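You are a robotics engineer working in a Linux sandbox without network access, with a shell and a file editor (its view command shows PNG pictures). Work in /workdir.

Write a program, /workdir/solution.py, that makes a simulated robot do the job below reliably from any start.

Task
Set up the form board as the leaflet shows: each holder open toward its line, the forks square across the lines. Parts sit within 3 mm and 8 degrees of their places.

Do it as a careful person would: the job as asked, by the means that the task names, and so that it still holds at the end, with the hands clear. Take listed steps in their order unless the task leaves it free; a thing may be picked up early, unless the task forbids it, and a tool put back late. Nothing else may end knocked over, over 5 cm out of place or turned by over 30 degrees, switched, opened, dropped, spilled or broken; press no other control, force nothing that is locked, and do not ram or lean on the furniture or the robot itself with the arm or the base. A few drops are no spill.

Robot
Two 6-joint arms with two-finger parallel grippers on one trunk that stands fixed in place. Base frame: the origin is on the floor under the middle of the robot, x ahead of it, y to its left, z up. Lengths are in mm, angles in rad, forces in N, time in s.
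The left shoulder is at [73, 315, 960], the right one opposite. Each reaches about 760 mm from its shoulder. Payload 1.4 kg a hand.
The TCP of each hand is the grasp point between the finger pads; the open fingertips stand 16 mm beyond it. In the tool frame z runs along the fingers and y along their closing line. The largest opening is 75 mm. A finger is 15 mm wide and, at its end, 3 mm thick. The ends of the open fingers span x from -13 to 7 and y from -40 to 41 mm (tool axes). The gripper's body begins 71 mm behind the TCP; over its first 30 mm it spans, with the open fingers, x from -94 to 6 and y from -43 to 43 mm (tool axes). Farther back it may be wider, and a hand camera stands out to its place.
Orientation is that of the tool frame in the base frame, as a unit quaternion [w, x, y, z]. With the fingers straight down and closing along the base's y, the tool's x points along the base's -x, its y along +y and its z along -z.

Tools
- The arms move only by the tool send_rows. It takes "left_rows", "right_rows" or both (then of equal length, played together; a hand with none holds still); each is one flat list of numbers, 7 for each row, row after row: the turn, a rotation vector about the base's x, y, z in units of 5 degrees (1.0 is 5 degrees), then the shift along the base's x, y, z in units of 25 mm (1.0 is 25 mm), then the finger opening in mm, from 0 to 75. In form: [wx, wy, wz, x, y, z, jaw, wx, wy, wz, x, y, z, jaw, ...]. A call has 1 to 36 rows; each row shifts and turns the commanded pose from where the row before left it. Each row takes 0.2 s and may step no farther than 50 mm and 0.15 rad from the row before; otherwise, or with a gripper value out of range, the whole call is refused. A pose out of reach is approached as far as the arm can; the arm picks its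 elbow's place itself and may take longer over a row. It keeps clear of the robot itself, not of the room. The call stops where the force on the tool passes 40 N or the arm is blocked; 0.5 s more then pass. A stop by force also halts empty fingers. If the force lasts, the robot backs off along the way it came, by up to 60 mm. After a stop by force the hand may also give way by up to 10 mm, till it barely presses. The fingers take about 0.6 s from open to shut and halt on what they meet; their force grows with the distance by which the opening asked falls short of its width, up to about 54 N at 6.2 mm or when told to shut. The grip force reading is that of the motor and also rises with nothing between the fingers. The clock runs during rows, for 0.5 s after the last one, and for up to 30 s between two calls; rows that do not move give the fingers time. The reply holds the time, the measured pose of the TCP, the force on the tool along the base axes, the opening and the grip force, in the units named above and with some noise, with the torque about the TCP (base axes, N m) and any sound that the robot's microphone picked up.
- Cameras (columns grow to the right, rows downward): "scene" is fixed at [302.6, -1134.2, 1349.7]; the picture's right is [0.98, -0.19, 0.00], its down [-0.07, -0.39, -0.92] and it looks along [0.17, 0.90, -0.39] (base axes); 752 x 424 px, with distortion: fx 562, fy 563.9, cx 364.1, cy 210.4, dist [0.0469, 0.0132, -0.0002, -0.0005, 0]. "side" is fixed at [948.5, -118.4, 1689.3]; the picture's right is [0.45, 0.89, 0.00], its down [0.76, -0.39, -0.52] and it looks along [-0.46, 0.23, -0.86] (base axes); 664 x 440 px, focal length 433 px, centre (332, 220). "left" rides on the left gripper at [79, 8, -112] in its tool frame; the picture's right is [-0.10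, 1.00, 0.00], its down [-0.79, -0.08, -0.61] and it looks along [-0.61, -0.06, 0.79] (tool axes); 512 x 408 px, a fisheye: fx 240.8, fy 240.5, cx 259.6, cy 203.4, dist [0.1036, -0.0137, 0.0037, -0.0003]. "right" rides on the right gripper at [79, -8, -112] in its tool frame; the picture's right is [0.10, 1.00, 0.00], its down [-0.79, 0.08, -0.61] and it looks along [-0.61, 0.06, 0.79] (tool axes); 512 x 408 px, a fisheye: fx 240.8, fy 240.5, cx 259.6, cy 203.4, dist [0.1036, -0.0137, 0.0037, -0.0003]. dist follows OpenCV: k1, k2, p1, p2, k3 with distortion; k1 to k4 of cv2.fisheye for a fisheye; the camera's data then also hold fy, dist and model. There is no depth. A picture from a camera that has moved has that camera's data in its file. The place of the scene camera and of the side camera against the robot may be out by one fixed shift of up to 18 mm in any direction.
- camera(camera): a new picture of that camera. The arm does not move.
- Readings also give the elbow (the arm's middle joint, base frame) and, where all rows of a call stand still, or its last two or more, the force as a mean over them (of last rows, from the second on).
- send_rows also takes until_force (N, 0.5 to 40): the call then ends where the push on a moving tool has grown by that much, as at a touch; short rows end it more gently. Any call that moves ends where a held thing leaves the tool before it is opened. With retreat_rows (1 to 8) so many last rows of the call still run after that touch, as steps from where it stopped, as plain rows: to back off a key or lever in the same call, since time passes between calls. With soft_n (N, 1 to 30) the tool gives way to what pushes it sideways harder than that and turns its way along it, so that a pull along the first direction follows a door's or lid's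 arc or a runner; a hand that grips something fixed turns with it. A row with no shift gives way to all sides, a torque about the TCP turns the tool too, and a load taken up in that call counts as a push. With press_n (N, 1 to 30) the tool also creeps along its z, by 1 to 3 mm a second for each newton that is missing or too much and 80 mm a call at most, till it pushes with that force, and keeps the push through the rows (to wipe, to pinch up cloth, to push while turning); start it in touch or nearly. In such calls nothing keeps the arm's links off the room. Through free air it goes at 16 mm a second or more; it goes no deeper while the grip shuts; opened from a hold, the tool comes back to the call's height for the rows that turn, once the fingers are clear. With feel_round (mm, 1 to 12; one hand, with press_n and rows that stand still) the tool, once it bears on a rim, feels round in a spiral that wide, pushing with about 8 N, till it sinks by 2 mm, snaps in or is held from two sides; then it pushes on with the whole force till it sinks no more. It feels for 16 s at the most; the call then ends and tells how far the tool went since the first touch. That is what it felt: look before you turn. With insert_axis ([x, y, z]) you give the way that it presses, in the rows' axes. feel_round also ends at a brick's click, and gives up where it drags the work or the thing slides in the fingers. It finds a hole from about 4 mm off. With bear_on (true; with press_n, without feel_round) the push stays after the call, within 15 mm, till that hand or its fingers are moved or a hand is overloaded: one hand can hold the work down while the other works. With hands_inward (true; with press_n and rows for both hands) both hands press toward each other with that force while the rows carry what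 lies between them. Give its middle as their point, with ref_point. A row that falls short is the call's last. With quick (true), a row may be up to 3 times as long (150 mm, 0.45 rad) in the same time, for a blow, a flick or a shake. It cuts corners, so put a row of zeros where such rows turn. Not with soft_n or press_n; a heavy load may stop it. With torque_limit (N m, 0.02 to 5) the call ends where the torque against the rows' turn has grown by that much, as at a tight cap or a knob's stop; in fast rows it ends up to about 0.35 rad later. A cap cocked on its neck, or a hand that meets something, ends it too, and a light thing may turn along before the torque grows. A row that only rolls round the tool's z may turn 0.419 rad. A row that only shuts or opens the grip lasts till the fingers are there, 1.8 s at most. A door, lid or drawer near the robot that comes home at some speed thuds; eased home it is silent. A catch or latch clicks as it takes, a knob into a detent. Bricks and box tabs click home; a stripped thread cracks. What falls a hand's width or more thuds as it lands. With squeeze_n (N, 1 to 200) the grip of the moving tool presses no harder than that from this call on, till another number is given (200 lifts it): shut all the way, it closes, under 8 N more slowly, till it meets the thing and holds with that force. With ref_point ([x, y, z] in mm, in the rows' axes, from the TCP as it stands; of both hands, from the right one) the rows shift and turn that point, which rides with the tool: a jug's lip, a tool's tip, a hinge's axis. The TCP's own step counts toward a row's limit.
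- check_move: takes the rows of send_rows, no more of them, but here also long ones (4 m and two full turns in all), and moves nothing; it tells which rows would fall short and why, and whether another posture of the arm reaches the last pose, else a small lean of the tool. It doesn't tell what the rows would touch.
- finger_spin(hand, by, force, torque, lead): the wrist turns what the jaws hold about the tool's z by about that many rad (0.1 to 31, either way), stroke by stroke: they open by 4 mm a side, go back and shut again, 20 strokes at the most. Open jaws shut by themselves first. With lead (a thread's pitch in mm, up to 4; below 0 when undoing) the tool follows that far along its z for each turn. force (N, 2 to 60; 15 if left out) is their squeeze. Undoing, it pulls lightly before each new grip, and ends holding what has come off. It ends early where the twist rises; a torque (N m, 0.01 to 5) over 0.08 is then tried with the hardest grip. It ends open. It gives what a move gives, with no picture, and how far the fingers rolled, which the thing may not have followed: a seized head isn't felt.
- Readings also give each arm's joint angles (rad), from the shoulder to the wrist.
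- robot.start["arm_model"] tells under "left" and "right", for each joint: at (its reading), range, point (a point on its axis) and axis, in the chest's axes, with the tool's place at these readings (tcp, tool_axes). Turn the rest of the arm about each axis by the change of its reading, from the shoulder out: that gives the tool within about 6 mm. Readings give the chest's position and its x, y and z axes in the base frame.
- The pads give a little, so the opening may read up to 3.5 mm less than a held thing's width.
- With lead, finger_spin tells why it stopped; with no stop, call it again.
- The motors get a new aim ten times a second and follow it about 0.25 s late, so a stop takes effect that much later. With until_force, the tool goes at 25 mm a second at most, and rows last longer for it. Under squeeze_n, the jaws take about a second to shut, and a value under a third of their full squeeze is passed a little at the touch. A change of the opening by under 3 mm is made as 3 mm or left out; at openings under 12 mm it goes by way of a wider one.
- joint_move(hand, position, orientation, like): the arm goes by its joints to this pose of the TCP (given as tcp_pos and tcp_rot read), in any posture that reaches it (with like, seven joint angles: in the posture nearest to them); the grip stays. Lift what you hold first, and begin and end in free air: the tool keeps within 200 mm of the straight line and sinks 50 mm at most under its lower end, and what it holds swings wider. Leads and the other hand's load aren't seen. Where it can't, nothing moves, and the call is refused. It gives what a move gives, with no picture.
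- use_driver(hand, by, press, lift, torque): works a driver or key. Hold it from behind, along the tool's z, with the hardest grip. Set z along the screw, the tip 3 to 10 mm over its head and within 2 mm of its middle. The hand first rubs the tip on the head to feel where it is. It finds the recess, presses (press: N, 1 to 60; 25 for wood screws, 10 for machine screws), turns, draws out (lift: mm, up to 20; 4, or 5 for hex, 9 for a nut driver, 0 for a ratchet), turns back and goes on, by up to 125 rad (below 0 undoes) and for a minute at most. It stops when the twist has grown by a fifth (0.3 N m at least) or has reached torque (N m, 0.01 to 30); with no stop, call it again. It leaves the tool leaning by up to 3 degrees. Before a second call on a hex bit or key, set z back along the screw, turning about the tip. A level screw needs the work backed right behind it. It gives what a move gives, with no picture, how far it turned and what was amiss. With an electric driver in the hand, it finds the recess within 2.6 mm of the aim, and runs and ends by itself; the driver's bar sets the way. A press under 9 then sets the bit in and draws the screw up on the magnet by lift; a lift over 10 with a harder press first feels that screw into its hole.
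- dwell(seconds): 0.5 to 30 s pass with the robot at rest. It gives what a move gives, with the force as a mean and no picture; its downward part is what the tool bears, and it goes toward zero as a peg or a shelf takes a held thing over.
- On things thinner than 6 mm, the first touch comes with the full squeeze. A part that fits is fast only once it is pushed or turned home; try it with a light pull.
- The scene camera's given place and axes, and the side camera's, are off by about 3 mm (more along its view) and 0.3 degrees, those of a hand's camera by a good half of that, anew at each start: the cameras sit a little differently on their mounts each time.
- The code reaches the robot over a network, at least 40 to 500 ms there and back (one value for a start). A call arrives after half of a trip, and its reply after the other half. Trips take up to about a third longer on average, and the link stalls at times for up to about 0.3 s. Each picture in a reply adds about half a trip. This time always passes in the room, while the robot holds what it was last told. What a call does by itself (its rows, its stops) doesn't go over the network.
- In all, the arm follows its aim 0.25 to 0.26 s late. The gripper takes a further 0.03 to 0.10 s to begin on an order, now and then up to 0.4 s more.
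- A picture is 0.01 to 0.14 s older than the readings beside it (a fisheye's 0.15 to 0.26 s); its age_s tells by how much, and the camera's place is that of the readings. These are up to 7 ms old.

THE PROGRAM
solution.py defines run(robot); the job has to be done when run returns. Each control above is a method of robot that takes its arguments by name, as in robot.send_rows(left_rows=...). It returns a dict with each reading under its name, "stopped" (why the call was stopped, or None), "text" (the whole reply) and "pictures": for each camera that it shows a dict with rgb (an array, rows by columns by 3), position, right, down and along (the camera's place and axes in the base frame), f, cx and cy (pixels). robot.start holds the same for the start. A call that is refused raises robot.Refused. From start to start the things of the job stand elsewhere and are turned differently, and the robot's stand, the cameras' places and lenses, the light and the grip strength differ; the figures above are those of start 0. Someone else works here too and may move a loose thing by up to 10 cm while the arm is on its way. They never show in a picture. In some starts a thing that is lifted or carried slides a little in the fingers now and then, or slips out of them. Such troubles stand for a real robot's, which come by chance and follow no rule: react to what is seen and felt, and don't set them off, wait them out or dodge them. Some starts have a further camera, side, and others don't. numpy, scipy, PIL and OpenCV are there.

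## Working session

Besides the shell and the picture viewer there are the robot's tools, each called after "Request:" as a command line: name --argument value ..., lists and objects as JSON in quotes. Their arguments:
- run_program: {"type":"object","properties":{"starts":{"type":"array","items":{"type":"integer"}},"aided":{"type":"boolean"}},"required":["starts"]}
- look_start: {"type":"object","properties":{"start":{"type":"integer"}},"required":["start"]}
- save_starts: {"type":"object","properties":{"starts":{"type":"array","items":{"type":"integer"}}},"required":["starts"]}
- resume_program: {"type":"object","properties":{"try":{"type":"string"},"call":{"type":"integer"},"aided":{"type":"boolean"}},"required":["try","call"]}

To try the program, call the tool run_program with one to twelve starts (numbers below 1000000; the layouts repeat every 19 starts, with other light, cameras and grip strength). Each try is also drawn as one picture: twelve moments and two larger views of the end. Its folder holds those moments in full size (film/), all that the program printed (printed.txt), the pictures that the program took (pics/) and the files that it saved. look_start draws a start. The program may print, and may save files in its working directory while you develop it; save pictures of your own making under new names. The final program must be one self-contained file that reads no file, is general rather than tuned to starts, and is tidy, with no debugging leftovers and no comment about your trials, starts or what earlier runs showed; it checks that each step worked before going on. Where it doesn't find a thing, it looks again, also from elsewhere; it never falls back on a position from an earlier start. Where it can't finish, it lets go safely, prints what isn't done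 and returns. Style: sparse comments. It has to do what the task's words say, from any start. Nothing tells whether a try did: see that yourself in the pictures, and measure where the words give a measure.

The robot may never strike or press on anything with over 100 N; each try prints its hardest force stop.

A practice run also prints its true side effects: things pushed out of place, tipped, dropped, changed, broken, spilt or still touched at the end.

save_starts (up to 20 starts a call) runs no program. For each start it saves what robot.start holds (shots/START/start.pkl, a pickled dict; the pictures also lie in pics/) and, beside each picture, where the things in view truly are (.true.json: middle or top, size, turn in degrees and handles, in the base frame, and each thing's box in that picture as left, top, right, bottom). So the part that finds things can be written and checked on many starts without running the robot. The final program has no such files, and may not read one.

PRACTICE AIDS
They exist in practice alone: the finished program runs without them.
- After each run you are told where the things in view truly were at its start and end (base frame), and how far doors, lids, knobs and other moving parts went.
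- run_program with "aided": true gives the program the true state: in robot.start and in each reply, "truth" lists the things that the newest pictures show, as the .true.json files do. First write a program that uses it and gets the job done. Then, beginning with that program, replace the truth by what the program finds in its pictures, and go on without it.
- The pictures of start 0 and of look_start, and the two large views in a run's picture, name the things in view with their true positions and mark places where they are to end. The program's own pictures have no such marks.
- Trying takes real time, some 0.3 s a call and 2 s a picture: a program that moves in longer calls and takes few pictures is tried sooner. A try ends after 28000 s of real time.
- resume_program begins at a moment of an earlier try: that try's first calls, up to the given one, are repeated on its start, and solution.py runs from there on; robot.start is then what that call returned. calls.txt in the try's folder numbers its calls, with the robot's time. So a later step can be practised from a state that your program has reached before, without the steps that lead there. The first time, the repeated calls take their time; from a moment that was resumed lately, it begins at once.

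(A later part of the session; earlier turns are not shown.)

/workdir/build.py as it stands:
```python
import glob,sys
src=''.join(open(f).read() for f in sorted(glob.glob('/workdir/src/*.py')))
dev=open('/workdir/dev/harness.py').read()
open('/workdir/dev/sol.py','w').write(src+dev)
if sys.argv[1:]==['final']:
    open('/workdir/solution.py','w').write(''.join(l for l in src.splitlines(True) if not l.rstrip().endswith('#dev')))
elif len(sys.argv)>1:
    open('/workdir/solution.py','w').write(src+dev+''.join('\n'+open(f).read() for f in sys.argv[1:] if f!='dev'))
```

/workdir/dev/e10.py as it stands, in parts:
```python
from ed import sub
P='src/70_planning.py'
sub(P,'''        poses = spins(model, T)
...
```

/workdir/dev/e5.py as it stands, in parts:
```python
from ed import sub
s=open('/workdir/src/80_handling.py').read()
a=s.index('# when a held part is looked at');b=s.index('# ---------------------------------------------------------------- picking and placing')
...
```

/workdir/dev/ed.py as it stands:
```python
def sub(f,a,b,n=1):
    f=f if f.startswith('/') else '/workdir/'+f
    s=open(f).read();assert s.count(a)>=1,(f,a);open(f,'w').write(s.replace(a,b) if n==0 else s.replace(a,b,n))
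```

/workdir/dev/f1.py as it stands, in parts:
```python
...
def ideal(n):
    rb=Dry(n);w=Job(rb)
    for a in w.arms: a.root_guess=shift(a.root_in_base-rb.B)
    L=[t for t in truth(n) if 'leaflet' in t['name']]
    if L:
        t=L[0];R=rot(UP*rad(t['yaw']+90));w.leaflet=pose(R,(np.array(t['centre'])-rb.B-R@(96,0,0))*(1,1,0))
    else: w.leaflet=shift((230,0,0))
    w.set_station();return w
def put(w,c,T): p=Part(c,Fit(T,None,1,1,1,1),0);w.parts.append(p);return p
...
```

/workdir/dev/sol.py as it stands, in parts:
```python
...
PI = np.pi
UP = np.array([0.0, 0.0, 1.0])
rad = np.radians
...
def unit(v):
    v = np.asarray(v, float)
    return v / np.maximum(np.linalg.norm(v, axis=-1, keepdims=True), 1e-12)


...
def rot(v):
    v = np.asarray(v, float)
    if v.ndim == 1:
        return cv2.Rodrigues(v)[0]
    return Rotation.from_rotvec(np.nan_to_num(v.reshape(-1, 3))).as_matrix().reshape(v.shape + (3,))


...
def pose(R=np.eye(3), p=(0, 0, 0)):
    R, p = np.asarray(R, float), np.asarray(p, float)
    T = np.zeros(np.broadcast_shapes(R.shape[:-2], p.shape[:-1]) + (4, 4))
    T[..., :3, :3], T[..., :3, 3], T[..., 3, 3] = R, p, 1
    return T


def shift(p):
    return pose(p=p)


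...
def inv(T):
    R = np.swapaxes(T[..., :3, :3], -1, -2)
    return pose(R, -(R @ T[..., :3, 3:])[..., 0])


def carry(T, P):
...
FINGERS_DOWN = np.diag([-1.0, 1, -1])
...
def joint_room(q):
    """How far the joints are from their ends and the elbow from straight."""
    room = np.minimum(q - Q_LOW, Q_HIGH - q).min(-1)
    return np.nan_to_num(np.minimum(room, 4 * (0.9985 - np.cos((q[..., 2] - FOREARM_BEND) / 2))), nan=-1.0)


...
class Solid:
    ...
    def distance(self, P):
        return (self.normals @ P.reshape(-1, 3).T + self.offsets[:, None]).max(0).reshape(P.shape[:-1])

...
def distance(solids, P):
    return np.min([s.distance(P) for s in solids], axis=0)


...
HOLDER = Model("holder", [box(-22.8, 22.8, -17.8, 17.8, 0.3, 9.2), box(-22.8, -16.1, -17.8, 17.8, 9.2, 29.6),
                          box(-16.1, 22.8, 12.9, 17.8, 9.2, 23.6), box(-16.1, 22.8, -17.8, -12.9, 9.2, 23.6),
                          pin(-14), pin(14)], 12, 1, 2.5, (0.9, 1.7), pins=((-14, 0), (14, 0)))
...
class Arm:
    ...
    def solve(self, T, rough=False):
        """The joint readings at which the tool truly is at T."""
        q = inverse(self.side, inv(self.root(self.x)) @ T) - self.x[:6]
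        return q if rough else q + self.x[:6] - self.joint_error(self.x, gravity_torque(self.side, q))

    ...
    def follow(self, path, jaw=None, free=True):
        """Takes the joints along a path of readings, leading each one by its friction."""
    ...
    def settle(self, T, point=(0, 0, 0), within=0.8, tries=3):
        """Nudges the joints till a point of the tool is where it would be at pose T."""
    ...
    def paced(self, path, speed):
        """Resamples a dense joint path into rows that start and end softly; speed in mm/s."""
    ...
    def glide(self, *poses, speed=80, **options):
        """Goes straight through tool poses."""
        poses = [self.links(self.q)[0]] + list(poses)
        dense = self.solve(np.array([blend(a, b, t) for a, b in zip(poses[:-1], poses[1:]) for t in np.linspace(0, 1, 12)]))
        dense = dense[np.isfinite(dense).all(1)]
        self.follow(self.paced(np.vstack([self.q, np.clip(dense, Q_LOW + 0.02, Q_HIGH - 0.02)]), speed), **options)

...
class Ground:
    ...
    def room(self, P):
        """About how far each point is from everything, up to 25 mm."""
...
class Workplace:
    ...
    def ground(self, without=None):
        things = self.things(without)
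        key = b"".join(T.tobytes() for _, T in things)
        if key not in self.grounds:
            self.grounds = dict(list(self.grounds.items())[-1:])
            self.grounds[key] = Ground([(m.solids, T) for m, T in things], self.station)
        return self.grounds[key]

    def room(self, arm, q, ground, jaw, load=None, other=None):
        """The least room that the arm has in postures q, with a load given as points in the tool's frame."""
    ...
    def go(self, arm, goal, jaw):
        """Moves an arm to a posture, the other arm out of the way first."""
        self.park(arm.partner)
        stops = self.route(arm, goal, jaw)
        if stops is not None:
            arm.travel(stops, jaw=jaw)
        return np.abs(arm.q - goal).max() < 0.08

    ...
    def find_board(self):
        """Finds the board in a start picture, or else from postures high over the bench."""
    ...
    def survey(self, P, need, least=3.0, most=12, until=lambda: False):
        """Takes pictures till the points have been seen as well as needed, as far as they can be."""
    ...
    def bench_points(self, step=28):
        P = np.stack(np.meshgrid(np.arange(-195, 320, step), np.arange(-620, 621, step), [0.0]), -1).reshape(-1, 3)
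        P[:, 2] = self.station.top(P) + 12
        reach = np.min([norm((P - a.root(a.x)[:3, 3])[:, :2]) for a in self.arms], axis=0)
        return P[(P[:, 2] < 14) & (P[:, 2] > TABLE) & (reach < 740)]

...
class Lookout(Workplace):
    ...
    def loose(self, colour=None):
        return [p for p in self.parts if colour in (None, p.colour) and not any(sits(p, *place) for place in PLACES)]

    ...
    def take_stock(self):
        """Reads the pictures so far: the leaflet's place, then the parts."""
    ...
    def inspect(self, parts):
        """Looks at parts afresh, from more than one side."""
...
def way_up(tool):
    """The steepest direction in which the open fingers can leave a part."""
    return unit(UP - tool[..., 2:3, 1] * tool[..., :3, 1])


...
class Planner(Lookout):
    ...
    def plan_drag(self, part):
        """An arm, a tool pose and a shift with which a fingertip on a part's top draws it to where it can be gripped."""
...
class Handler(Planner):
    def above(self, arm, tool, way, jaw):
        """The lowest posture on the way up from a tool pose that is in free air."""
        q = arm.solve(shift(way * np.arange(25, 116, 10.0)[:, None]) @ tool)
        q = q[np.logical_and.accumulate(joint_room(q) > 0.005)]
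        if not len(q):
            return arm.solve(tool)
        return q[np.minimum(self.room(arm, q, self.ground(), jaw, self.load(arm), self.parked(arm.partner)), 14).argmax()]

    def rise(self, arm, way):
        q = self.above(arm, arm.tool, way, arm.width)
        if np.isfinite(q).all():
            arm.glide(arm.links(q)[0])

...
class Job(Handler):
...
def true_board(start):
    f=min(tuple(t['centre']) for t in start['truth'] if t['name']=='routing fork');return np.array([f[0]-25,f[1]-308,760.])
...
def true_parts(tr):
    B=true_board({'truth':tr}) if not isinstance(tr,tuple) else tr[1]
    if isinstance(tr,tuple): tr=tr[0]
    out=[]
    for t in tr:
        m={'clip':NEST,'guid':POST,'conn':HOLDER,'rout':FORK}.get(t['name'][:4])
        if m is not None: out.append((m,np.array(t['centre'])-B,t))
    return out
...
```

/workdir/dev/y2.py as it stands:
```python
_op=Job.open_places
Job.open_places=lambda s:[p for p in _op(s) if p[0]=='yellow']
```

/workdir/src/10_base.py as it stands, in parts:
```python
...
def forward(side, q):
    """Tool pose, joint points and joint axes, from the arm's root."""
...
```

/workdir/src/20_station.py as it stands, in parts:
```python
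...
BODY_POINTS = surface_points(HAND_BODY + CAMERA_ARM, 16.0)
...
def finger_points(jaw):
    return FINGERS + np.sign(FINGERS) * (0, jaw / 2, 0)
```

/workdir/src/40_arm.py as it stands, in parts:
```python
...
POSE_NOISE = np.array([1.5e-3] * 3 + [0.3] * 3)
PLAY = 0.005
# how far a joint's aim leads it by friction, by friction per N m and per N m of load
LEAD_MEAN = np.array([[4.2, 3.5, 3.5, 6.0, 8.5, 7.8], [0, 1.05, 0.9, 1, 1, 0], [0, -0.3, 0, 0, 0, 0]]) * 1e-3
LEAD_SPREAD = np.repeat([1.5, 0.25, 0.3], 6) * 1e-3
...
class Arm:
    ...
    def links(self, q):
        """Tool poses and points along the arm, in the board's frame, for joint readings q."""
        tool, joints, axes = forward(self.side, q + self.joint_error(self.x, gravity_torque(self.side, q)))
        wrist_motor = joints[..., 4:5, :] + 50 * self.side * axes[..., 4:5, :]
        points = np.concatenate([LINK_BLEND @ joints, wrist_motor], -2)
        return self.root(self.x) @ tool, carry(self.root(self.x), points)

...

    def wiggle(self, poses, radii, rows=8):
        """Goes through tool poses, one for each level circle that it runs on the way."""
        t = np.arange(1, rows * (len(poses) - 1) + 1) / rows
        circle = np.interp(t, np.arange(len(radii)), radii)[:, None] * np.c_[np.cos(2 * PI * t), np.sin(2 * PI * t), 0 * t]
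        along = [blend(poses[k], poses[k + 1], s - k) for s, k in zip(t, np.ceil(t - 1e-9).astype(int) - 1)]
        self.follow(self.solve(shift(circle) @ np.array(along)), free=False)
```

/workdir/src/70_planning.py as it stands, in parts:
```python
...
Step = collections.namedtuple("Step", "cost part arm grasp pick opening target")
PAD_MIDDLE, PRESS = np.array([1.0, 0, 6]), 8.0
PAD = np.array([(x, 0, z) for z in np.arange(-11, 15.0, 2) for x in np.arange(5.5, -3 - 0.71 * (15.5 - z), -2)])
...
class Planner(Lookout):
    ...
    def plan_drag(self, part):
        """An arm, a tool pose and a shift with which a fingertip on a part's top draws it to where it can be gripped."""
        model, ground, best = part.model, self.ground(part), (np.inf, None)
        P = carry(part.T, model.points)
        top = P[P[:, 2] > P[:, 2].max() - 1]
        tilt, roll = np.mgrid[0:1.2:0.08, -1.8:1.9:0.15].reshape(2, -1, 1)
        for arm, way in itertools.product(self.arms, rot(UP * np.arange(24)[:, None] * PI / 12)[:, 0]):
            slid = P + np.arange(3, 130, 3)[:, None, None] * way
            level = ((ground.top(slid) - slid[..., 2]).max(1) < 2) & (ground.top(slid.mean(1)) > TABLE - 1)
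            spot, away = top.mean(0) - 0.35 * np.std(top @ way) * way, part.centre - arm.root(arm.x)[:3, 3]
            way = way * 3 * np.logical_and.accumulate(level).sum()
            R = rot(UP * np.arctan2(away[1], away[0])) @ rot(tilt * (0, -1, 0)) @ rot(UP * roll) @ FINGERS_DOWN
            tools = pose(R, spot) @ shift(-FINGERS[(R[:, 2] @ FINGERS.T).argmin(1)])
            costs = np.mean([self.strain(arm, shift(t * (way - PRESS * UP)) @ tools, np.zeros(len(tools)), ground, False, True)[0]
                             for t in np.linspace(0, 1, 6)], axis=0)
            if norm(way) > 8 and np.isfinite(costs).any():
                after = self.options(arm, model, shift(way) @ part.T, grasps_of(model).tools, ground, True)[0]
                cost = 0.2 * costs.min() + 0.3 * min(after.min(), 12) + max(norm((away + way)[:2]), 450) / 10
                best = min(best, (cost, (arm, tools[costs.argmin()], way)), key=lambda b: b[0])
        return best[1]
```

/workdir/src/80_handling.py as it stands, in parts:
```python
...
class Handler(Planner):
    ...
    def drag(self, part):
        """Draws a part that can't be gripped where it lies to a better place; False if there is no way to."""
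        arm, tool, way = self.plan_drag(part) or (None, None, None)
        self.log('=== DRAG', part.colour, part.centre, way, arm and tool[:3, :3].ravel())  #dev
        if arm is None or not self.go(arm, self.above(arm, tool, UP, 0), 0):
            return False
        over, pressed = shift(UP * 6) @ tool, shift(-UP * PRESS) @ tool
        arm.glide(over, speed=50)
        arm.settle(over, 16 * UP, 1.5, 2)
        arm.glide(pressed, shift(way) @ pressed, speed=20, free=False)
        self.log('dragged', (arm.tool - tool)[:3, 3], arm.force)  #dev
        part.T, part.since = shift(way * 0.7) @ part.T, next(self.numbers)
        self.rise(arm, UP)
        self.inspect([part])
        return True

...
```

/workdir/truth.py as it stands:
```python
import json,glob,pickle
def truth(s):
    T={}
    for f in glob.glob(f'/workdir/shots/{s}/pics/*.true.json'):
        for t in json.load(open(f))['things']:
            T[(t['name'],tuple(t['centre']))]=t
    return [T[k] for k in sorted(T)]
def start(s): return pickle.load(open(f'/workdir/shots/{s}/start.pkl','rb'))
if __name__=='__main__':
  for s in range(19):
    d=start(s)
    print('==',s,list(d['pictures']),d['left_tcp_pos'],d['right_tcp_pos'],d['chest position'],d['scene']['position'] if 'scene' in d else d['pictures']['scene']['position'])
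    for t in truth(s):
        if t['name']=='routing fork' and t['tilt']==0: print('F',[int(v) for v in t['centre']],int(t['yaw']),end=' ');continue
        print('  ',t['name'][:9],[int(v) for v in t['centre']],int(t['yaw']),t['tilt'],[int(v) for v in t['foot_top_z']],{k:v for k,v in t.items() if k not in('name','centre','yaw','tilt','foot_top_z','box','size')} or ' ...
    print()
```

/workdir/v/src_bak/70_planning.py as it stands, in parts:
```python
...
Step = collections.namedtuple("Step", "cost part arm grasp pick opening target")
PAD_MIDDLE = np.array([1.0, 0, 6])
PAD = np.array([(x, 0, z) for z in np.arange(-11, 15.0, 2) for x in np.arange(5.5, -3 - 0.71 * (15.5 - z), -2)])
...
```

```bash
cd /workdir && for s in 30 49; do echo == $s; grep -vE "review|^\[[0-9]*\]    " runs/015_start$s/log.txt | cut -c1-200 | head -28; done
```

```text
== 30
[32] stock 14 {'black': 1} open 1 leaflet [233.  28.] views 16
[47] inspected yellow [205.  -60.   -1.9] tilt 88 yaw 82.5 [0.93 0.6  0.52 0.11] err [-0.1 -0.5 -0.1] tilt 88/90 dyaw -0.5 
[47] inspected black [125.2 362.1   8.5] tilt 0 yaw 0.3 [0.75 0.52 0.34 0.25] err [0.3 0.1 0.5] tilt 0/0 dyaw 0.3 
[47] === NO STEP yellow [([205, -60, -1], 0)]
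[51] inspected yellow [203.6 -60.8  -1.5] tilt 88 yaw -97.6 [1.04 0.66 0.55 0.02] err [-1.6 -1.3  0.4] tilt 88/90 dyaw 179.4 
[51] === DRAG yellow [203.56 -60.84  -1.49] [-26.4  -98.52   0.  ] [-0.12  0.66  0.74  0.98 -0.05  0.21  0.18  0.75 -0.64]
[56] dragged [-28.01 -96.46 -11.27] [ 6.3  1.2 -2.2]
[61] === yellow [173 -65  19] tilt 87 right cost 11.8 tool tilt 54 grasp at [ 0. -9.  7.] dir [ 0.   0.6 -0.8] y [ 1. -0.  0.] RELAY [-152. -419.   -8.] t 194 cpu 55
[63] before pick yellow [205.1 -62.2  -2.1] tilt 90 yaw 81.5 [1.17 0.72 0.65 0.01] err [ 1.   0.5 -0.1] tilt 90/90 dyaw -0.5 
[63] === NO STEP yellow [([205, -62, -2], 0)]
[67] inspected yellow [203.7 -63.   -2.2] tilt 89 yaw 81.6 [1.08 0.64 0.64 0.07] err [-0.5 -0.4 -0.2] tilt 89/90 dyaw -0.4 
[67] === DRAG yellow [203.69 -63.    -2.17] [-25.62 -95.63   0.  ] [-0.13 -0.6   0.79 -0.85  0.48  0.22 -0.51 -0.64 -0.57]
[72] dragged [-25.57 -93.07  -9.3 ] [ 5.9  1.8 -2.8]
[77] inspected yellow [201.7 -72.6  -1.5] tilt 89 yaw 82.8 [1.08 0.67 0.58 0.12] err [-1.4 -1.1  0.4] tilt 89/90 dyaw 0.8 
[77] === NO STEP yellow [([201, -72, -1], 0)]
[81] inspected yellow [202.1 -73.   -1.8] tilt 88 yaw 82.6 [1.08 0.65 0.6  0.14] err [-1.1 -1.4  0.1] tilt 88/90 dyaw 0.6 
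[81] === DRAG yellow [202.06 -72.99  -1.78] [-24.85 -92.73   0.  ] [-0.15 -0.59  0.79 -0.85  0.49  0.21 -0.51 -0.64 -0.57]
[86] dragged [-24.85 -90.84  -8.6 ] [ 7.9  1.9 -2.8]
[91] === yellow [175 -95  15] tilt 27 right cost 25.9 tool tilt 49 grasp at [ 9.  0. 12.] dir [-1.   0.  -0.3] y [-0. -1.  0.] RELAY [ -85. -409.    3.] t 282 cpu 73
[93] before pick yellow [193.1 -84.5   2.1] tilt 79 yaw -85.3 [0.87 0.55 0.48 0.09] err [-0.8 -5.1  3.3] tilt 79/90 dyaw -168.3 
[93] === NO STEP yellow [([193, -84, 2], 0)]
[97] inspected yellow [200.8 -80.   -1.5] tilt 88 yaw 81.9 [1.04 0.66 0.55 0.06] err [-1.4 -0.4  0.3] tilt 88/90 dyaw -1.1 
[97] === DRAG yellow [200.8  -80.01  -1.52] [-23.29 -86.93   0.  ] [-0.15 -0.59  0.79 -0.85  0.49  0.2  -0.51 -0.64 -0.57]
[100] dragged [-23.57 -84.6   -8.03] [ 5.3  1.8 -2.6]
[105] inspected yellow [198.8 -89.   -0.9] tilt 89 yaw 83.1 [1.11 0.69 0.61 0.18] err [-1.4 -0.5  1. ] tilt 89/90 dyaw 0.1 
[105] === NO STEP yellow [([198, -89, 0], 0)]
[109] inspected yellow [200.3 -88.7  -2. ] tilt 89 yaw 83.4 [1.07 0.7  0.61 0.13] err [ 0.2 -0.3 -0.1] tilt 89/90 dyaw 0.4 
[109] === DRAG yellow [200.32 -88.74  -2.01] [-23.29 -86.93   0.  ] [-0.16 -0.58  0.8  -0.85  0.5   0.19 -0.51 -0.64 -0.57]
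== 49
[32] stock 15 {} open 1 leaflet [234.  28.] views 16
[37] inspected yellow [203.8 -60.3  -1.8] tilt 89 yaw 82.4 [1.15 0.68 0.61 0.14] err [-1.4 -0.7  0.1] tilt 89/90 dyaw -0.6 
[37] === NO STEP yellow [([203, -60, -1], 0)]
[41] inspected yellow [205.  -59.9  -2.7] tilt 89 yaw 82.3 [1.09 0.67 0.6  0.06] err [-0.1 -0.4 -0.8] tilt 89/90 dyaw -0.7 
[41] === DRAG yellow [205.03 -59.94  -2.7 ] [ -27.18 -101.42    0.  ] [-0.12  0.66  0.74  0.98 -0.05  0.21  0.18  0.75 -0.64]
[46] dragged [-26.71 -99.97  -9.13] [ 6.3  0.9 -1.7]
[51] inspected yellow [ 190.2 -106.8   11.1] tilt 133 yaw -164.8 [-0.47 -0.35 -0.17  0.06] no truth 
[51] === NO STEP yellow [([208, -65, 3], 0)]
[55] inspected yellow [202.1 -64.8  -1.5] tilt 88 yaw 81.5 [1.09 0.69 0.57 0.07] err [-1.  -0.2  0.3] tilt 88/90 dyaw -0.5 
[55] === DRAG yellow [202.13 -64.8   -1.53] [-24.07 -89.83   0.  ] [-0.14 -0.6   0.79 -0.85  0.48  0.22 -0.51 -0.64 -0.57]
[60] dragged [-24.75 -87.49  -7.87] [ 4.9  2.1 -2.8]
[65] inspected yellow [200.4 -74.9   0.1] tilt 94 yaw -95.5 [0.92 0.65 0.38 0.12] err [-2.7 -2.5  2.4] tilt 94/90 dyaw -177.5 
[65] === NO STEP yellow [([200, -74, 0], 0)]
[69] inspected yellow [202.4 -73.   -1.7] tilt 89 yaw 81.7 [0.92 0.7  0.61 0.12] err [-0.7 -0.4  0.2] tilt 89/90 dyaw -0.3 
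[69] === DRAG yellow [202.41 -73.    -1.71] [-24.85 -92.73   0.  ] [-0.15 -0.59  0.79 -0.85  0.49  0.21 -0.51 -0.64 -0.57]
[74] dragged [-24.58 -89.78  -7.31] [ 6.8  1.9 -2.2]
[79] inspected yellow [ 189.6 -107.    12.7] tilt 127 yaw -160.2 [-0.37 -0.29 -0.24  0.03] err [ -5.1 -27.8  17.3] tilt 127/90 dyaw 117.8 
[79] === NO STEP yellow [([201, -81, -1], 0)]
[83] inspected yellow [201.5 -81.1  -2. ] tilt 89 yaw 82.1 [1.12 0.72 0.57 0.09] err [-0.6 -0.5 -0. ] tilt 89/90 dyaw 0.1 
[83] === DRAG yellow [201.53 -81.08  -1.97] [-24.07 -89.83   0.  ] [-0.15 -0.59  0.79 -0.85  0.49  0.2  -0.51 -0.64 -0.57]
[88] dragged [-23.66 -88.93  -7.88] [ 6.7  2.4 -2.6]
[95] === NO STEP yellow [([200, -89, -1], 0)]
[99] inspected yellow [200.4 -88.6  -1.9] tilt 89 yaw 82.5 [1.01 0.71 0.55 0.06] err [-0.7 -0.1 -0. ] tilt 89/90 dyaw -0.5 
[99] === DRAG yellow [200.42 -88.61  -1.92] [-22.52 -84.04   0.  ] [-0.16 -0.58  0.8  -0.85  0.5   0.19 -0.51 -0.64 -0.57]
[104] dragged [-22.38 -81.82  -8.44] [ 6.3  1.1 -2.3]
[109] inspected yellow [ 187.1 -115.2    9.4] tilt 48 yaw -4.9 [-0.3  -0.18 -0.19  0.05] err [ -9.6 -15.6   8.6] tilt 48/90 dyaw -87.9 
[109] === NO STEP yellow [([198, -98, -1], 0)]
[113] inspected yellow [199.2 -97.7  -1.9] tilt 89 yaw 81.9 [1.13 0.69 0.63 0.07] err [ 0.1 -0.1  0. ] tilt 89/90 dyaw -1.1 
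```

View /workdir/runs/015_start30/film.png

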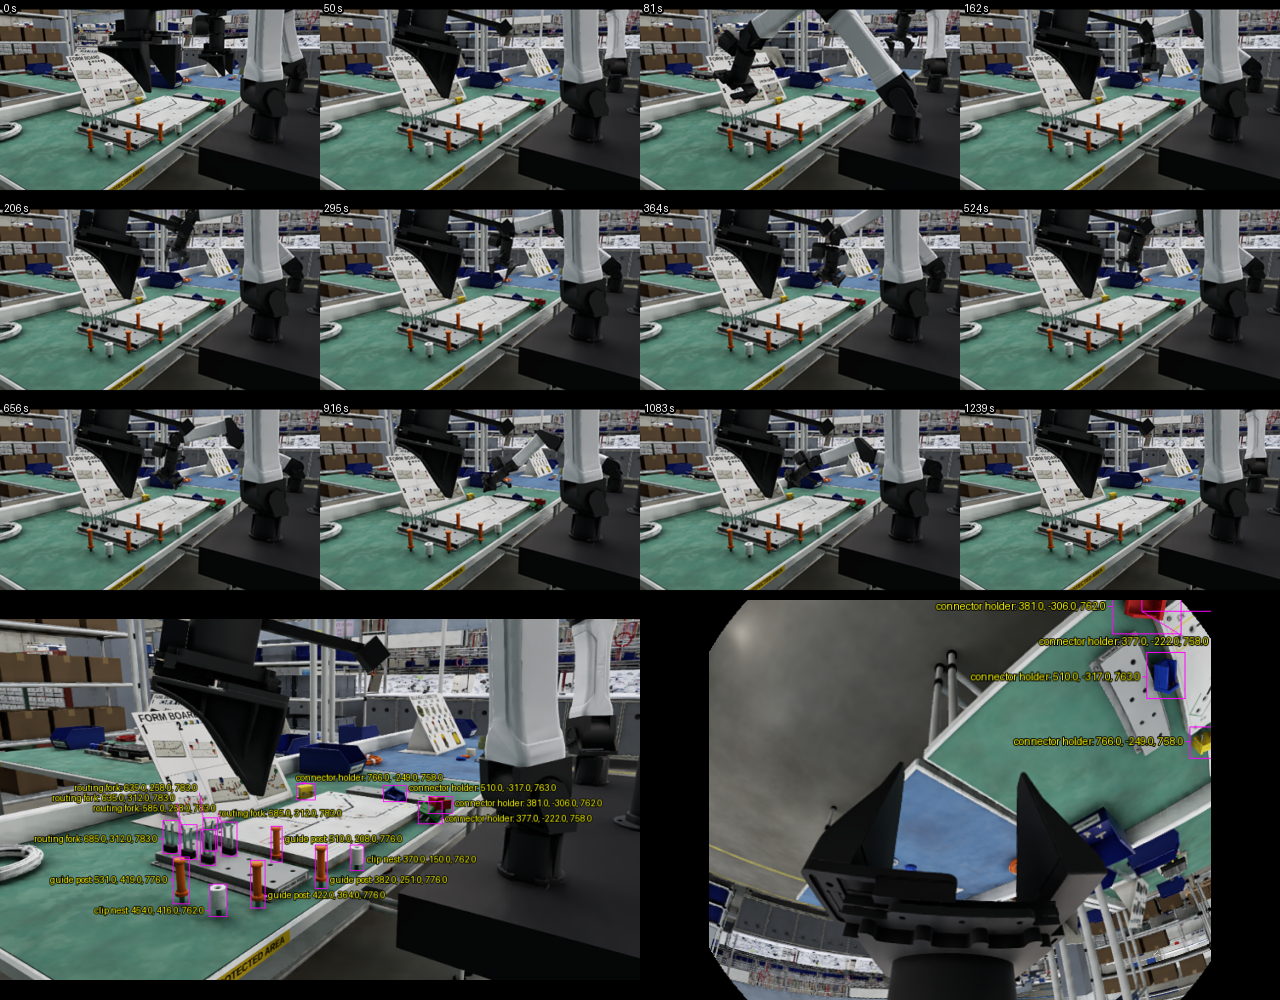

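```bash
cd /workdir/dev && export OMP_NUM_THREADS=1 OPENBLAS_NUM_THREADS=1 && sed -n '/^def finger(/,/^FINGER = /p' ../src/20_station.py && cat > f8.py <<'E'
from f1 import *
w=ideal(11);R=rot(UP*rad(83))@rot((PI/2,0,0));a=w.arms[0];ground=w.ground();rng=np.random.default_rng(0)
for dx in (0,6):
 T=pose(R,np.array([201+dx,-59,-2.2])-R@HOLDER.middle);n=150000
 Rs=rot(UP*rng.uniform(-.1,.6,(n,1)))@rot(np.c_[np.zeros(n),-rng.uniform(.7,1.3,n),np.zeros(n)])@rot(UP*rng.uniform(-2.1,2.1,(n,1)))@FINGERS_DOWN
 sk=np.arcsin(np.abs(Rs[:,:3,1]@T[:3,2]));Rs=Rs[sk<.6]
 for px in (-14,14):
  pp=np.c_[rng.uniform(-3,4,len(Rs)),np.zeros(len(Rs)),rng.uniform(8,13,len(Rs))]
  tl=pose(Rs,carry(T,(px,0,-9)))@shift(-pp)
  s=joint_room(a.solve(shift(way_up(tl)*np.array([0,20])[:,None,None])@tl,rough=True)).min(0);k=s>.02;tl,s,p=tl[k],s[k],pp[k]
  b=ground.room(carry(tl,BODY_POINTS)).min(1);k=b>4;tl,s,b,p=tl[k],s[k],b[k],p[k]
  sk=np.arcsin(np.abs(tl[:,:3,1]@T[:3,2]))
  F=carry(tl,finger_points(15));fr=distance(w.solids,F).min(1);own=distance([x for x in HOLDER.solids if x.tag=='body'],carry(inv(T),F)).min(1)
  print('dx',dx,'pin',px,len(tl))
  for lim in (.2,.3,.4,.5,.6):
    k=np.flatnonzero((sk<lim)&(own>.5))
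    if len(k):
      i=k[np.minimum(fr[k],s[k]*150).argmax()];print('  askew %.2f finger %.1f own %.1f slack %.3f body %.0f'%(sk[i],fr[i],own[i],s[i],b[i]),'z',tl[i][:3,2].round(2),'y',tl[i][:3,1].round(2),'pad',p[i].round(),a.solve(tl[i]).round(2))
E
python3 f8.py
```

```text
def finger(sign):
    """One finger with its pad at y = 0, as two convex pieces."""
    tip = [(x, y, 15.5) for x in (6.5, -3) for y in (0, 3)]
    neck = [(6.5, 0.5, -7), (6.5, 6, -7), (-19, 0.5, -7), (-19, 4, -7)]
    root = [(6.5, 2.5, -64), (6.5, 24, -64), (6.5, 24, -48), (-82, 2.5, -64), (-90, 24, -64),
            (-60, 2, -46), (-90, 24, -59)]
    return [Solid(np.array(v) * (1, sign, 1), "finger") for v in (tip + neck, neck + root)]


FINGER = {1: finger(1), -1: finger(-1)}
dx 0 pin -14 8045
  askew 0.13 finger 4.8 own 1.9 slack 0.053 body 6 z [ 0.76  0.2  -0.62] y [0.23 0.8  0.55] pad [ 4.  0. 13.] [0.2  1.43 0.58 0.2  1.52 0.74]
  askew 0.27 finger 5.3 own 1.3 slack 0.046 body 8 z [ 0.77  0.07 -0.64] y [0.36 0.77 0.53] pad [ 3.  0. 12.] [0.23 1.43 0.56 0.25 1.68 0.84]
  askew 0.27 finger 5.3 own 1.3 slack 0.046 body 8 z [ 0.77  0.07 -0.64] y [0.36 0.77 0.53] pad [ 3.  0. 12.] [0.23 1.43 0.56 0.25 1.68 0.84]
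  askew 0.42 finger 5.4 own 1.0 slack 0.064 body 11 z [ 0.77 -0.03 -0.64] y [0.49 0.66 0.56] pad [ 4.  0. 13.] [0.26 1.41 0.61 0.24 1.8  1.01]
  askew 0.58 finger 5.7 own 0.7 slack 0.045 body 26 z [ 0.74 -0.07 -0.67] y [0.61 0.49 0.62] pad [ 4.  0. 13.] [0.26 1.43 0.55 0.33 1.84 1.24]
dx 0 pin 14 5483
  askew 0.18 finger 4.2 own 2.1 slack 0.039 body 5 z [ 0.78  0.23 -0.58] y [0.27 0.72 0.64] pad [ 2.  0. 12.] [0.23 1.48 0.54 0.16 1.53 0.87]
  askew 0.26 finger 5.3 own 1.2 slack 0.041 body 12 z [ 0.78  0.2  -0.6 ] y [0.34 0.67 0.67] pad [ 3.  0. 12.] [0.23 1.47 0.54 0.18 1.55 0.97]
  askew 0.26 finger 5.3 own 1.2 slack 0.041 body 12 z [ 0.78  0.2  -0.6 ] y [0.34 0.67 0.67] pad [ 3.  0. 12.] [0.23 1.47 0.54 0.18 1.55 0.97]
  askew 0.26 finger 5.3 own 1.2 slack 0.041 body 12 z [ 0.78  0.2  -0.6 ] y [0.34 0.67 0.67] pad [ 3.  0. 12.] [0.23 1.47 0.54 0.18 1.55 0.97]
  askew 0.26 finger 5.3 own 1.2 slack 0.041 body 12 z [ 0.78  0.2  -0.6 ] y [0.34 0.67 0.67] pad [ 3.  0. 12.] [0.23 1.47 0.54 0.18 1.55 0.97]
dx 6 pin -14 6378
  askew 0.18 finger 5.9 own 1.0 slack 0.050 body 6 z [ 0.78  0.22 -0.59] y [0.27 0.73 0.62] pad [ 4.  0. 12.] [0.19 1.45 0.57 0.16 1.5  0.83]
  askew 0.28 finger 6.4 own 0.6 slack 0.071 body 7 z [ 0.79  0.11 -0.6 ] y [0.37 0.7  0.61] pad [ 4.  0. 12.] [0.22 1.42 0.63 0.15 1.63 0.92]
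  askew 0.30 finger 6.5 own 1.7 slack 0.050 body 11 z [ 0.78  0.11 -0.62] y [0.39 0.69 0.61] pad [ 3.  0. 13.] [0.22 1.44 0.57 0.21 1.63 0.94]
  askew 0.30 finger 6.5 own 1.7 slack 0.050 body 11 z [ 0.78  0.11 -0.62] y [0.39 0.69 0.61] pad [ 3.  0. 13.] [0.22 1.44 0.57 0.21 1.63 0.94]
  askew 0.30 finger 6.5 own 1.7 slack 0.050 body 11 z [ 0.78  0.11 -0.62] y [0.39 0.69 0.61] pad [ 3.  0. 13.] [0.22 1.44 0.57 0.21 1.63 0.94]
dx 6 pin 14 3896
  askew 0.18 finger 2.2 own 2.3 slack 0.057 body 5 z [ 0.79  0.3  -0.53] y [0.26 0.62 0.74] pad [ 2.  0. 12.] [0.2  1.48 0.59 0.04 1.44 0.98]
  askew 0.28 finger 4.3 own 1.1 slack 0.041 body 9 z [ 0.8   0.17 -0.58] y [0.36 0.64 0.68] pad [ 4.  0. 13.] [0.24 1.48 0.54 0.14 1.59 1.01]
  askew 0.38 finger 5.3 own 1.3 slack 0.049 body 5 z [ 0.82  0.   -0.58] y [0.45 0.62 0.64] pad [ 4.  0. 13.] [0.29 1.46 0.57 0.16 1.81 1.07]
  askew 0.38 finger 5.3 own 1.3 slack 0.049 body 5 z [ 0.82  0.   -0.58] y [0.45 0.62 0.64] pad [ 4.  0. 13.] [0.29 1.46 0.57 0.16 1.81 1.07]
  askew 0.50 finger 5.5 own 0.7 slack 0.042 body 17 z [ 0.78  0.1  -0.62] y [0.53 0.42 0.74] pad [ 4.  0. 13.] [0.25 1.47 0.54 0.21 1.67 1.3 ]
```

```bash
cd /workdir && cat > dev/y3.py <<'E'
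def _work(s):
    s.find_board();s.survey(s.bench_points(),1.1,6);s.take_stock()
    for press in (8,18,28):
        part=s.loose('yellow')[0];s.inspect([part]);part=s.loose('yellow')[0]
        arm,tool,way=s.plan_drag(part)
        s.go(arm,s.above(arm,tool,UP,0),0)
        over=shift(UP*6)@tool;arm.glide(over,speed=50);arm.settle(over,16*UP,1.5,2)
        def say(tag):
            s.robot.camera(camera=arm.name);L=[x for x in true_parts((s.robot.truth,true_board(s.robot.start))) if x[0] is HOLDER and x[1][0]>150]
            s.log(tag,(arm.tool-tool)[:3,3],arm.force,[(x[1].round(1).tolist(),x[2]['yaw'],x[2]['tilt']) for x in L])
        s.log('press',press,way,tool[:3,1]);say('over')
        P=[shift(unit(way)*d-UP*press)@tool for d in (0,8,16,24,32)]
        last=arm.solve(over)
        for T in P:
            q=arm.solve(T);arm.follow(arm.paced(np.linspace(last,q,12),20),free=False);last=q;say('at')
        s.rise(arm,UP);say('up');part.since=next(s.numbers)
Job.work=_work
E
python3 build.py dev/y3.py
```

```text
(no output)
```

Request:
run_program --starts '[49]' --aided true

```text
start 49: the program ran to its end; ended at 227 s after 95 calls; force stops 0; side effects: none; picture: runs/016_start49/film.png
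truly, at the start (base frame, mm): clip nest middle [454.0, 416.0, 762.0], turned -32.0 degrees; clip nest middle [370.0, 150.0, 762.0], turned -167.0 degrees; guide post middle [531.0, 419.0, 776.0], turned 56.0 degrees; guide post middle [422.0, 364.0, 776.0], turned 169.0 degrees; guide post middle [510.0, 208.0, 776.0], turned -47.0 degrees; guide post middle [382.0, 251.0, 776.0], turned 98.0 degrees; routing fork middle [585.0, 312.0, 783.0], turned -90.0 degrees; routing fork middle [585.0, 258.0, 783.0], turned -90.0 degrees; routing fork middle [635.0, 312.0, 783.0], turned -90.0 degrees; routing fork middle [635.0, 258.0, 783.0], turned -90.0 degrees; routing fork middle [685.0, 312.0, 783.0], turned -90.0 degrees; connector holder middle [381.0, -306.0, 762.0], turned 53.0 degrees; connector holder middle [510.0, -317.0, 763.0], turned -23.0 degrees; connector holder middle [761.0, -109.0, 758.0], turned -97.0 degrees; connector holder middle [377.0, -222.0, 758.0], turned -36.0 degrees
truly, at the end (base frame, mm): clip nest middle [454.0, 416.0, 762.0], turned -32.0 degrees; clip nest middle [370.0, 150.0, 762.0], turned -167.0 degrees; guide post middle [531.0, 419.0, 776.0], turned 56.0 degrees; guide post middle [422.0, 364.0, 776.0], turned 169.0 degrees; guide post middle [510.0, 208.0, 776.0], turned -47.0 degrees; guide post middle [382.0, 251.0, 776.0], turned 98.0 degrees; routing fork middle [585.0, 312.0, 783.0], turned -90.0 degrees; routing fork middle [585.0, 258.0, 783.0], turned -90.0 degrees; routing fork middle [635.0, 312.0, 783.0], turned -90.0 degrees; routing fork middle [635.0, 258.0, 783.0], turned -90.0 degrees; routing fork middle [685.0, 312.0, 783.0], turned -90.0 degrees; connector holder middle [381.0, -306.0, 762.0], turned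 53.0 degrees; connector holder middle [510.0, -317.0, 763.0], turned -23.0 degrees; connector holder middle [754.0, -138.0, 758.0], turned -100.0 degrees; connector holder middle [377.0, -222.0, 758.0], turned -36.0 degrees
Not done: the red holder at (0, 200) on the board
Not done: the blue holder at (118, 70) on the board
Not done: the yellow holder at (-90, -202) on the board
Not done: the green holder at (80, -200) on the board
Not done: the white nest at (0, 22) on the board
Not done: the white nest at (-90, -148) on the board
Not done: the orange post at (25, 94) on the board
Not done: the orange post at (-27, -12) on the board
Not done: the orange post at (-55, -61) on the board
Not done: the orange post at (29, -108) on the board
Not done: the black fork at (0, 140) on the board
Not done: the black fork at (66, 70) on the board
Not done: the black fork at (0, -75) on the board
Not done: the black fork at (35, -155) on the board
Not done: the black fork at (-90, -105) on the board
calls 95 clock 227.4 cpu 54
```

```bash
cd /workdir && grep -vE "review|^\[[0-9]*\]    " runs/016_start49/log.txt | cut -c1-170 | head -40
```

```text
[37] inspected yellow [204.7 -60.4  -2.3] tilt 88 yaw 82.9 [1.12 0.7  0.58 0.1 ] err [-0.5 -0.9 -0.4] tilt 88/90 dyaw -0.1 
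[41] press 8 [ -27.18 -101.42    0.  ] [ 0.66 -0.05  0.75]
[42] over [0.78 0.39 8.38] [2.3 1.3 0.4] [([201.0, -59.0, -2.0], -97.0, 90)]
[44] at [2.64 0.38 0.1 ] [-7.8 -1.5  2.8] [([201.0, -59.0, -2.0], -97.0, 90)]
[46] at [ 0.61 -3.64  0.57] [ 7.9  2.4 -1.6] [([201.0, -60.0, -2.0], -97.0, 90)]
[48] at [ -0.61 -11.09   1.26] [ 7.5  2.5 -1.8] [([201.0, -61.0, -2.0], -97.0, 90)]
[50] at [ -2.75 -18.48   1.07] [ 8.5  1.9 -1.6] [([200.0, -62.0, -2.0], -98.0, 90)]
[52] at [ -5.08 -30.27  -1.11] [12.   2.  -3.3] [([200.0, -62.0, -2.0], -98.0, 90)]
[54] up [ -6.79 -30.38  19.55] [ 6.1  1.3 -1.6] [([200.0, -62.0, -2.0], -98.0, 90)]
[58] inspected yellow [203.7 -63.3  -1.7] tilt 89 yaw 82.1 [1.06 0.63 0.6  0.02] err [-0.4 -0.7  0.2] tilt 89/90 dyaw 0.1 
[60] press 18 [-26.4  -98.52   0.  ] [0.27 0.72 0.64]
[61] over [-0.1  -0.74  6.73] [-1.7 -0.3  1.5] [([200.0, -62.0, -2.0], -98.0, 90)]
[63] at [6.4  0.93 1.43] [-6.5 -2.2  3.8] [([201.0, -62.0, -2.0], -98.0, 90)]
[65] at [ 5.36 -1.22  1.14] [15.7  4.9 -2.5] [([201.0, -63.0, -2.0], -98.0, 90)]
[67] at [ 4.28 -7.08  0.61] [ 7.8  2.8 -1.4] [([202.0, -65.0, -2.0], -98.0, 90)]
[69] at [  1.8  -13.7    0.56] [ 5.   1.6 -1.2] [([202.0, -67.0, -2.0], -99.0, 90)]
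[71] at [  0.84 -22.11   1.76] [ 8.8  2.5 -1.1] [([202.0, -69.0, -2.0], -99.0, 90)]
[73] up [ -0.42 -22.67  20.36] [ 2.3  0.8 -2.1] [([201.0, -69.0, -2.0], -99.0, 90)]
[77] inspected yellow [205.5 -69.7  -2.6] tilt 88 yaw 80.4 [1.13 0.75 0.53 0.14] err [ 0.4  0.  -0.7] tilt 88/90 dyaw -0.6 
[81] press 28 [ -27.18 -101.42    0.  ] [ 0.66 -0.06  0.75]
[82] over [ 0.72 -1.63  6.58] [-1.4  0.4  0.7] [([201.0, -69.0, -2.0], -99.0, 90)]
[84] at [11.63  1.03  0.5 ] [-2.7 -0.8  4.4] [([202.0, -69.0, -2.0], -99.0, 90)]
[86] at [ 9.98  0.94 -0.28] [ 8.5  2.  -0.7] [([201.0, -69.0, -2.0], -99.0, 90)]
[88] at [ 7.33 -4.19 -0.13] [ 8.   1.9 -1.6] [([198.0, -73.0, -2.0], -99.0, 90)]
[90] at [  3.18 -13.16  -0.96] [0.5 1.4 0.5] [([195.0, -82.0, -2.0], -99.0, 90)]
[92] at [  2.93 -21.38  -0.53] [ 8.3  1.6 -1.3] [([194.0, -88.0, -2.0], -100.0, 90)]
[94] up [ -1.64 -20.99  14.78] [-0.6 -0.2 -2.3] [([194.0, -88.0, -2.0], -100.0, 90)]
```

```bash
cd /workdir/dev && export OMP_NUM_THREADS=1 OPENBLAS_NUM_THREADS=1 && sed -n '/^def gravity_torque/,/^def [a-z]*(/p' ../src/10_base.py | head -14 && python3 - <<'E'
from ed import sub
sub('src/40_arm.py','''PLAY = 0.005
''','''PLAY = 0.005
STIFFNESS = np.array([80, 80, 80, 10, 10, 10]) * 1e3
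''')
sub('src/40_arm.py','''    def wiggle(self''','''    def stroke(self, poses, force):
        """Goes through tool poses while the fingertips press down with about this force."""
        q = self.solve(poses)
        tool, points, axes = forward(self.side, q)
        q = q - force * np.cross(axes, carry(tool, 15 * UP)[:, None] - points)[..., 2] / STIFFNESS
        self.follow(np.vstack([self.paced(np.array([self.q, q[0]]), 30), self.paced(q, 25)]), free=False)

    def wiggle(self''')
sub('src/70_planning.py','PAD_MIDDLE, PRESS = np.array([1.0, 0, 6]), 8.0','PAD_MIDDLE = np.array([1.0, 0, 6])')
sub('src/70_planning.py','shift(t * (way - PRESS * UP)) @ tools','shift(t * way - 4 * UP) @ tools')
sub('src/80_handling.py','''        over, pressed = shift(UP * 6) @ tool, shift(-UP * PRESS) @ tool
        arm.glide(over, speed=50)
        arm.settle(over, 16 * UP, 1.5, 2)
        arm.glide(pressed, shift(way) @ pressed, speed=20, free=False)
''','''        arm.glide(shift(UP * 5) @ tool, speed=50)
        arm.settle(shift(UP * 5) @ tool, 15 * UP, 1.5, 2)
        arm.stroke(shift(np.outer(np.linspace(0, 1, 12), way)) @ tool, 4.0)
''')
sub('src/80_handling.py','shift(way * 0.7) @ part.T','shift(way * 0.9) @ part.T')
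E
cd .. && python3 build.py dev/y2.py && cd dev && python3 - <<'E'
from f1 import *
w=ideal(11);R=rot(UP*rad(83))@rot((PI/2,0,0))
T=pose(R,np.array([201,-59,-2.2])-R@HOLDER.middle);p=put(w,'yellow',T);a,tool,way=w.plan_drag(p)
a.q=a.solve(shift(UP*5)@tool);a.follow=lambda P,free:print(len(P),(a.links(P)[0]-tool)[::4,:3,3].round(0).tolist(),joint_room(P).min(),P[-1]-a.solve(shift(way)@tool))
a.stroke(shift(np.outer(np.linspace(0,1,12),way))@tool,4.)
E
```

```text
def gravity_torque(side, q):
    tool, points, axes = forward(side, q)
    centres = np.concatenate([(points[..., 1:5, :] + points[..., 2:, :]) / 2, carry(tool, (-40, 0, -95))[..., None, :]], -2)
    moments = np.cross(centres[..., None, :, :] - points[..., None, :], -9.81e-3 * UP)
    return ((moments * axes[..., None, :]).sum(-1) * LINK_MASS * (np.arange(6)[:, None] <= np.arange(1, 6))).sum(-1)


def joint_room(q):
    """How far the joints are from their ends and the elbow from straight."""
    room = np.minimum(q - Q_LOW, Q_HIGH - q).min(-1)
    return np.nan_to_num(np.minimum(room, 4 * (0.9985 - np.cos((q[..., 2] - FOREARM_BEND) / 2))), nan=-1.0)


# ---------------------------------------------------------------- convex models
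35 [[-2.0, -1.0, -0.0], [-10.0, -3.0, -21.0], [-20.0, -5.0, -41.0], [-25.0, -11.0, -50.0], [-31.0, -29.0, -49.0], [-36.0, -48.0, -48.0], [-42.0, -66.0, -48.0], [-47.0, -84.0, -47.0], [-53.0, -103.0, -47.0]] 0.057823800762987876 [ 0.    0.03  0.02  0.09 -0.    0.01]
```

Request:
run_program --starts '[30,49]' --aided true

```text
start 30: the program ran to its end; ended at 411 s after 149 calls; force stops 0; side effects: none; picture: runs/017_start30/film.png
truly, at the start (base frame, mm): clip nest middle [454.0, 416.0, 762.0], turned -32.0 degrees; clip nest middle [370.0, 150.0, 762.0], turned -167.0 degrees; guide post middle [531.0, 419.0, 776.0], turned 56.0 degrees; guide post middle [422.0, 364.0, 776.0], turned 169.0 degrees; guide post middle [510.0, 208.0, 776.0], turned -47.0 degrees; guide post middle [382.0, 251.0, 776.0], turned 98.0 degrees; routing fork middle [585.0, 312.0, 783.0], turned -90.0 degrees; routing fork middle [585.0, 258.0, 783.0], turned -90.0 degrees; routing fork middle [635.0, 312.0, 783.0], turned -90.0 degrees; routing fork middle [635.0, 258.0, 783.0], turned -90.0 degrees; routing fork middle [685.0, 312.0, 783.0], turned -90.0 degrees; connector holder middle [381.0, -306.0, 762.0], turned 53.0 degrees; connector holder middle [510.0, -317.0, 763.0], turned -23.0 degrees; connector holder middle [761.0, -109.0, 758.0], turned -97.0 degrees; connector holder middle [377.0, -222.0, 758.0], turned -36.0 degrees
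truly, at the end (base frame, mm): clip nest middle [454.0, 416.0, 762.0], turned -32.0 degrees; clip nest middle [370.0, 150.0, 762.0], turned -167.0 degrees; guide post middle [531.0, 419.0, 776.0], turned 56.0 degrees; guide post middle [422.0, 364.0, 776.0], turned 169.0 degrees; guide post middle [510.0, 208.0, 776.0], turned -47.0 degrees; guide post middle [382.0, 251.0, 776.0], turned 98.0 degrees; routing fork middle [585.0, 312.0, 783.0], turned -90.0 degrees; routing fork middle [585.0, 258.0, 783.0], turned -90.0 degrees; routing fork middle [635.0, 312.0, 783.0], turned -90.0 degrees; routing fork middle [635.0, 258.0, 783.0], turned -90.0 degrees; routing fork middle [685.0, 312.0, 783.0], turned -90.0 degrees; connector holder middle [381.0, -306.0, 762.0], turned 53.0 degrees; connector holder middle [510.0, -317.0, 763.0], turned -23.0 degrees; connector holder middle [470.0, -252.0, 768.0], turned -90.0 degrees; connector holder middle [377.0, -222.0, 758.0], turned -36.0 degrees
calls 149 clock 411.3 cpu 95

start 49: the program ran to its end; ended at 432 s after 140 calls; force stops 0; side effects: none; picture: runs/017_start49/film.png
truly, at the start (base frame, mm): clip nest middle [454.0, 416.0, 762.0], turned -32.0 degrees; clip nest middle [370.0, 150.0, 762.0], turned -167.0 degrees; guide post middle [531.0, 419.0, 776.0], turned 56.0 degrees; guide post middle [422.0, 364.0, 776.0], turned 169.0 degrees; guide post middle [510.0, 208.0, 776.0], turned -47.0 degrees; guide post middle [382.0, 251.0, 776.0], turned 98.0 degrees; routing fork middle [585.0, 312.0, 783.0], turned -90.0 degrees; routing fork middle [585.0, 258.0, 783.0], turned -90.0 degrees; routing fork middle [635.0, 312.0, 783.0], turned -90.0 degrees; routing fork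 middle [635.0, 258.0, 783.0], turned -90.0 degrees; routing fork middle [685.0, 312.0, 783.0], turned -90.0 degrees; connector holder middle [381.0, -306.0, 762.0], turned 53.0 degrees; connector holder middle [510.0, -317.0, 763.0], turned -23.0 degrees; connector holder middle [761.0, -109.0, 758.0], turned -97.0 degrees; connector holder middle [377.0, -222.0, 758.0], turned -36.0 degrees
truly, at the end (base frame, mm): clip nest middle [454.0, 416.0, 762.0], turned -32.0 degrees; clip nest middle [370.0, 150.0, 762.0], turned -167.0 degrees; guide post middle [531.0, 419.0, 776.0], turned 56.0 degrees; guide post middle [422.0, 364.0, 776.0], turned 169.0 degrees; guide post middle [510.0, 208.0, 776.0], turned -47.0 degrees; guide post middle [382.0, 251.0, 776.0], turned 98.0 degrees; routing fork middle [585.0, 312.0, 783.0], turned -90.0 degrees; routing fork middle [585.0, 258.0, 783.0], turned -90.0 degrees; routing fork middle [635.0, 312.0, 783.0], turned -90.0 degrees; routing fork middle [635.0, 258.0, 783.0], turned -90.0 degrees; routing fork middle [685.0, 312.0, 783.0], turned -90.0 degrees; connector holder middle [381.0, -306.0, 762.0], turned 53.0 degrees; connector holder middle [510.0, -317.0, 763.0], turned -23.0 degrees; connector holder middle [741.0, -194.0, 758.0], turned -82.0 degrees; connector holder middle [377.0, -222.0, 758.0], turned -36.0 degrees
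Not done: the yellow holder at (-90, -202) on the board
calls 140 clock 432.0 cpu 110
```

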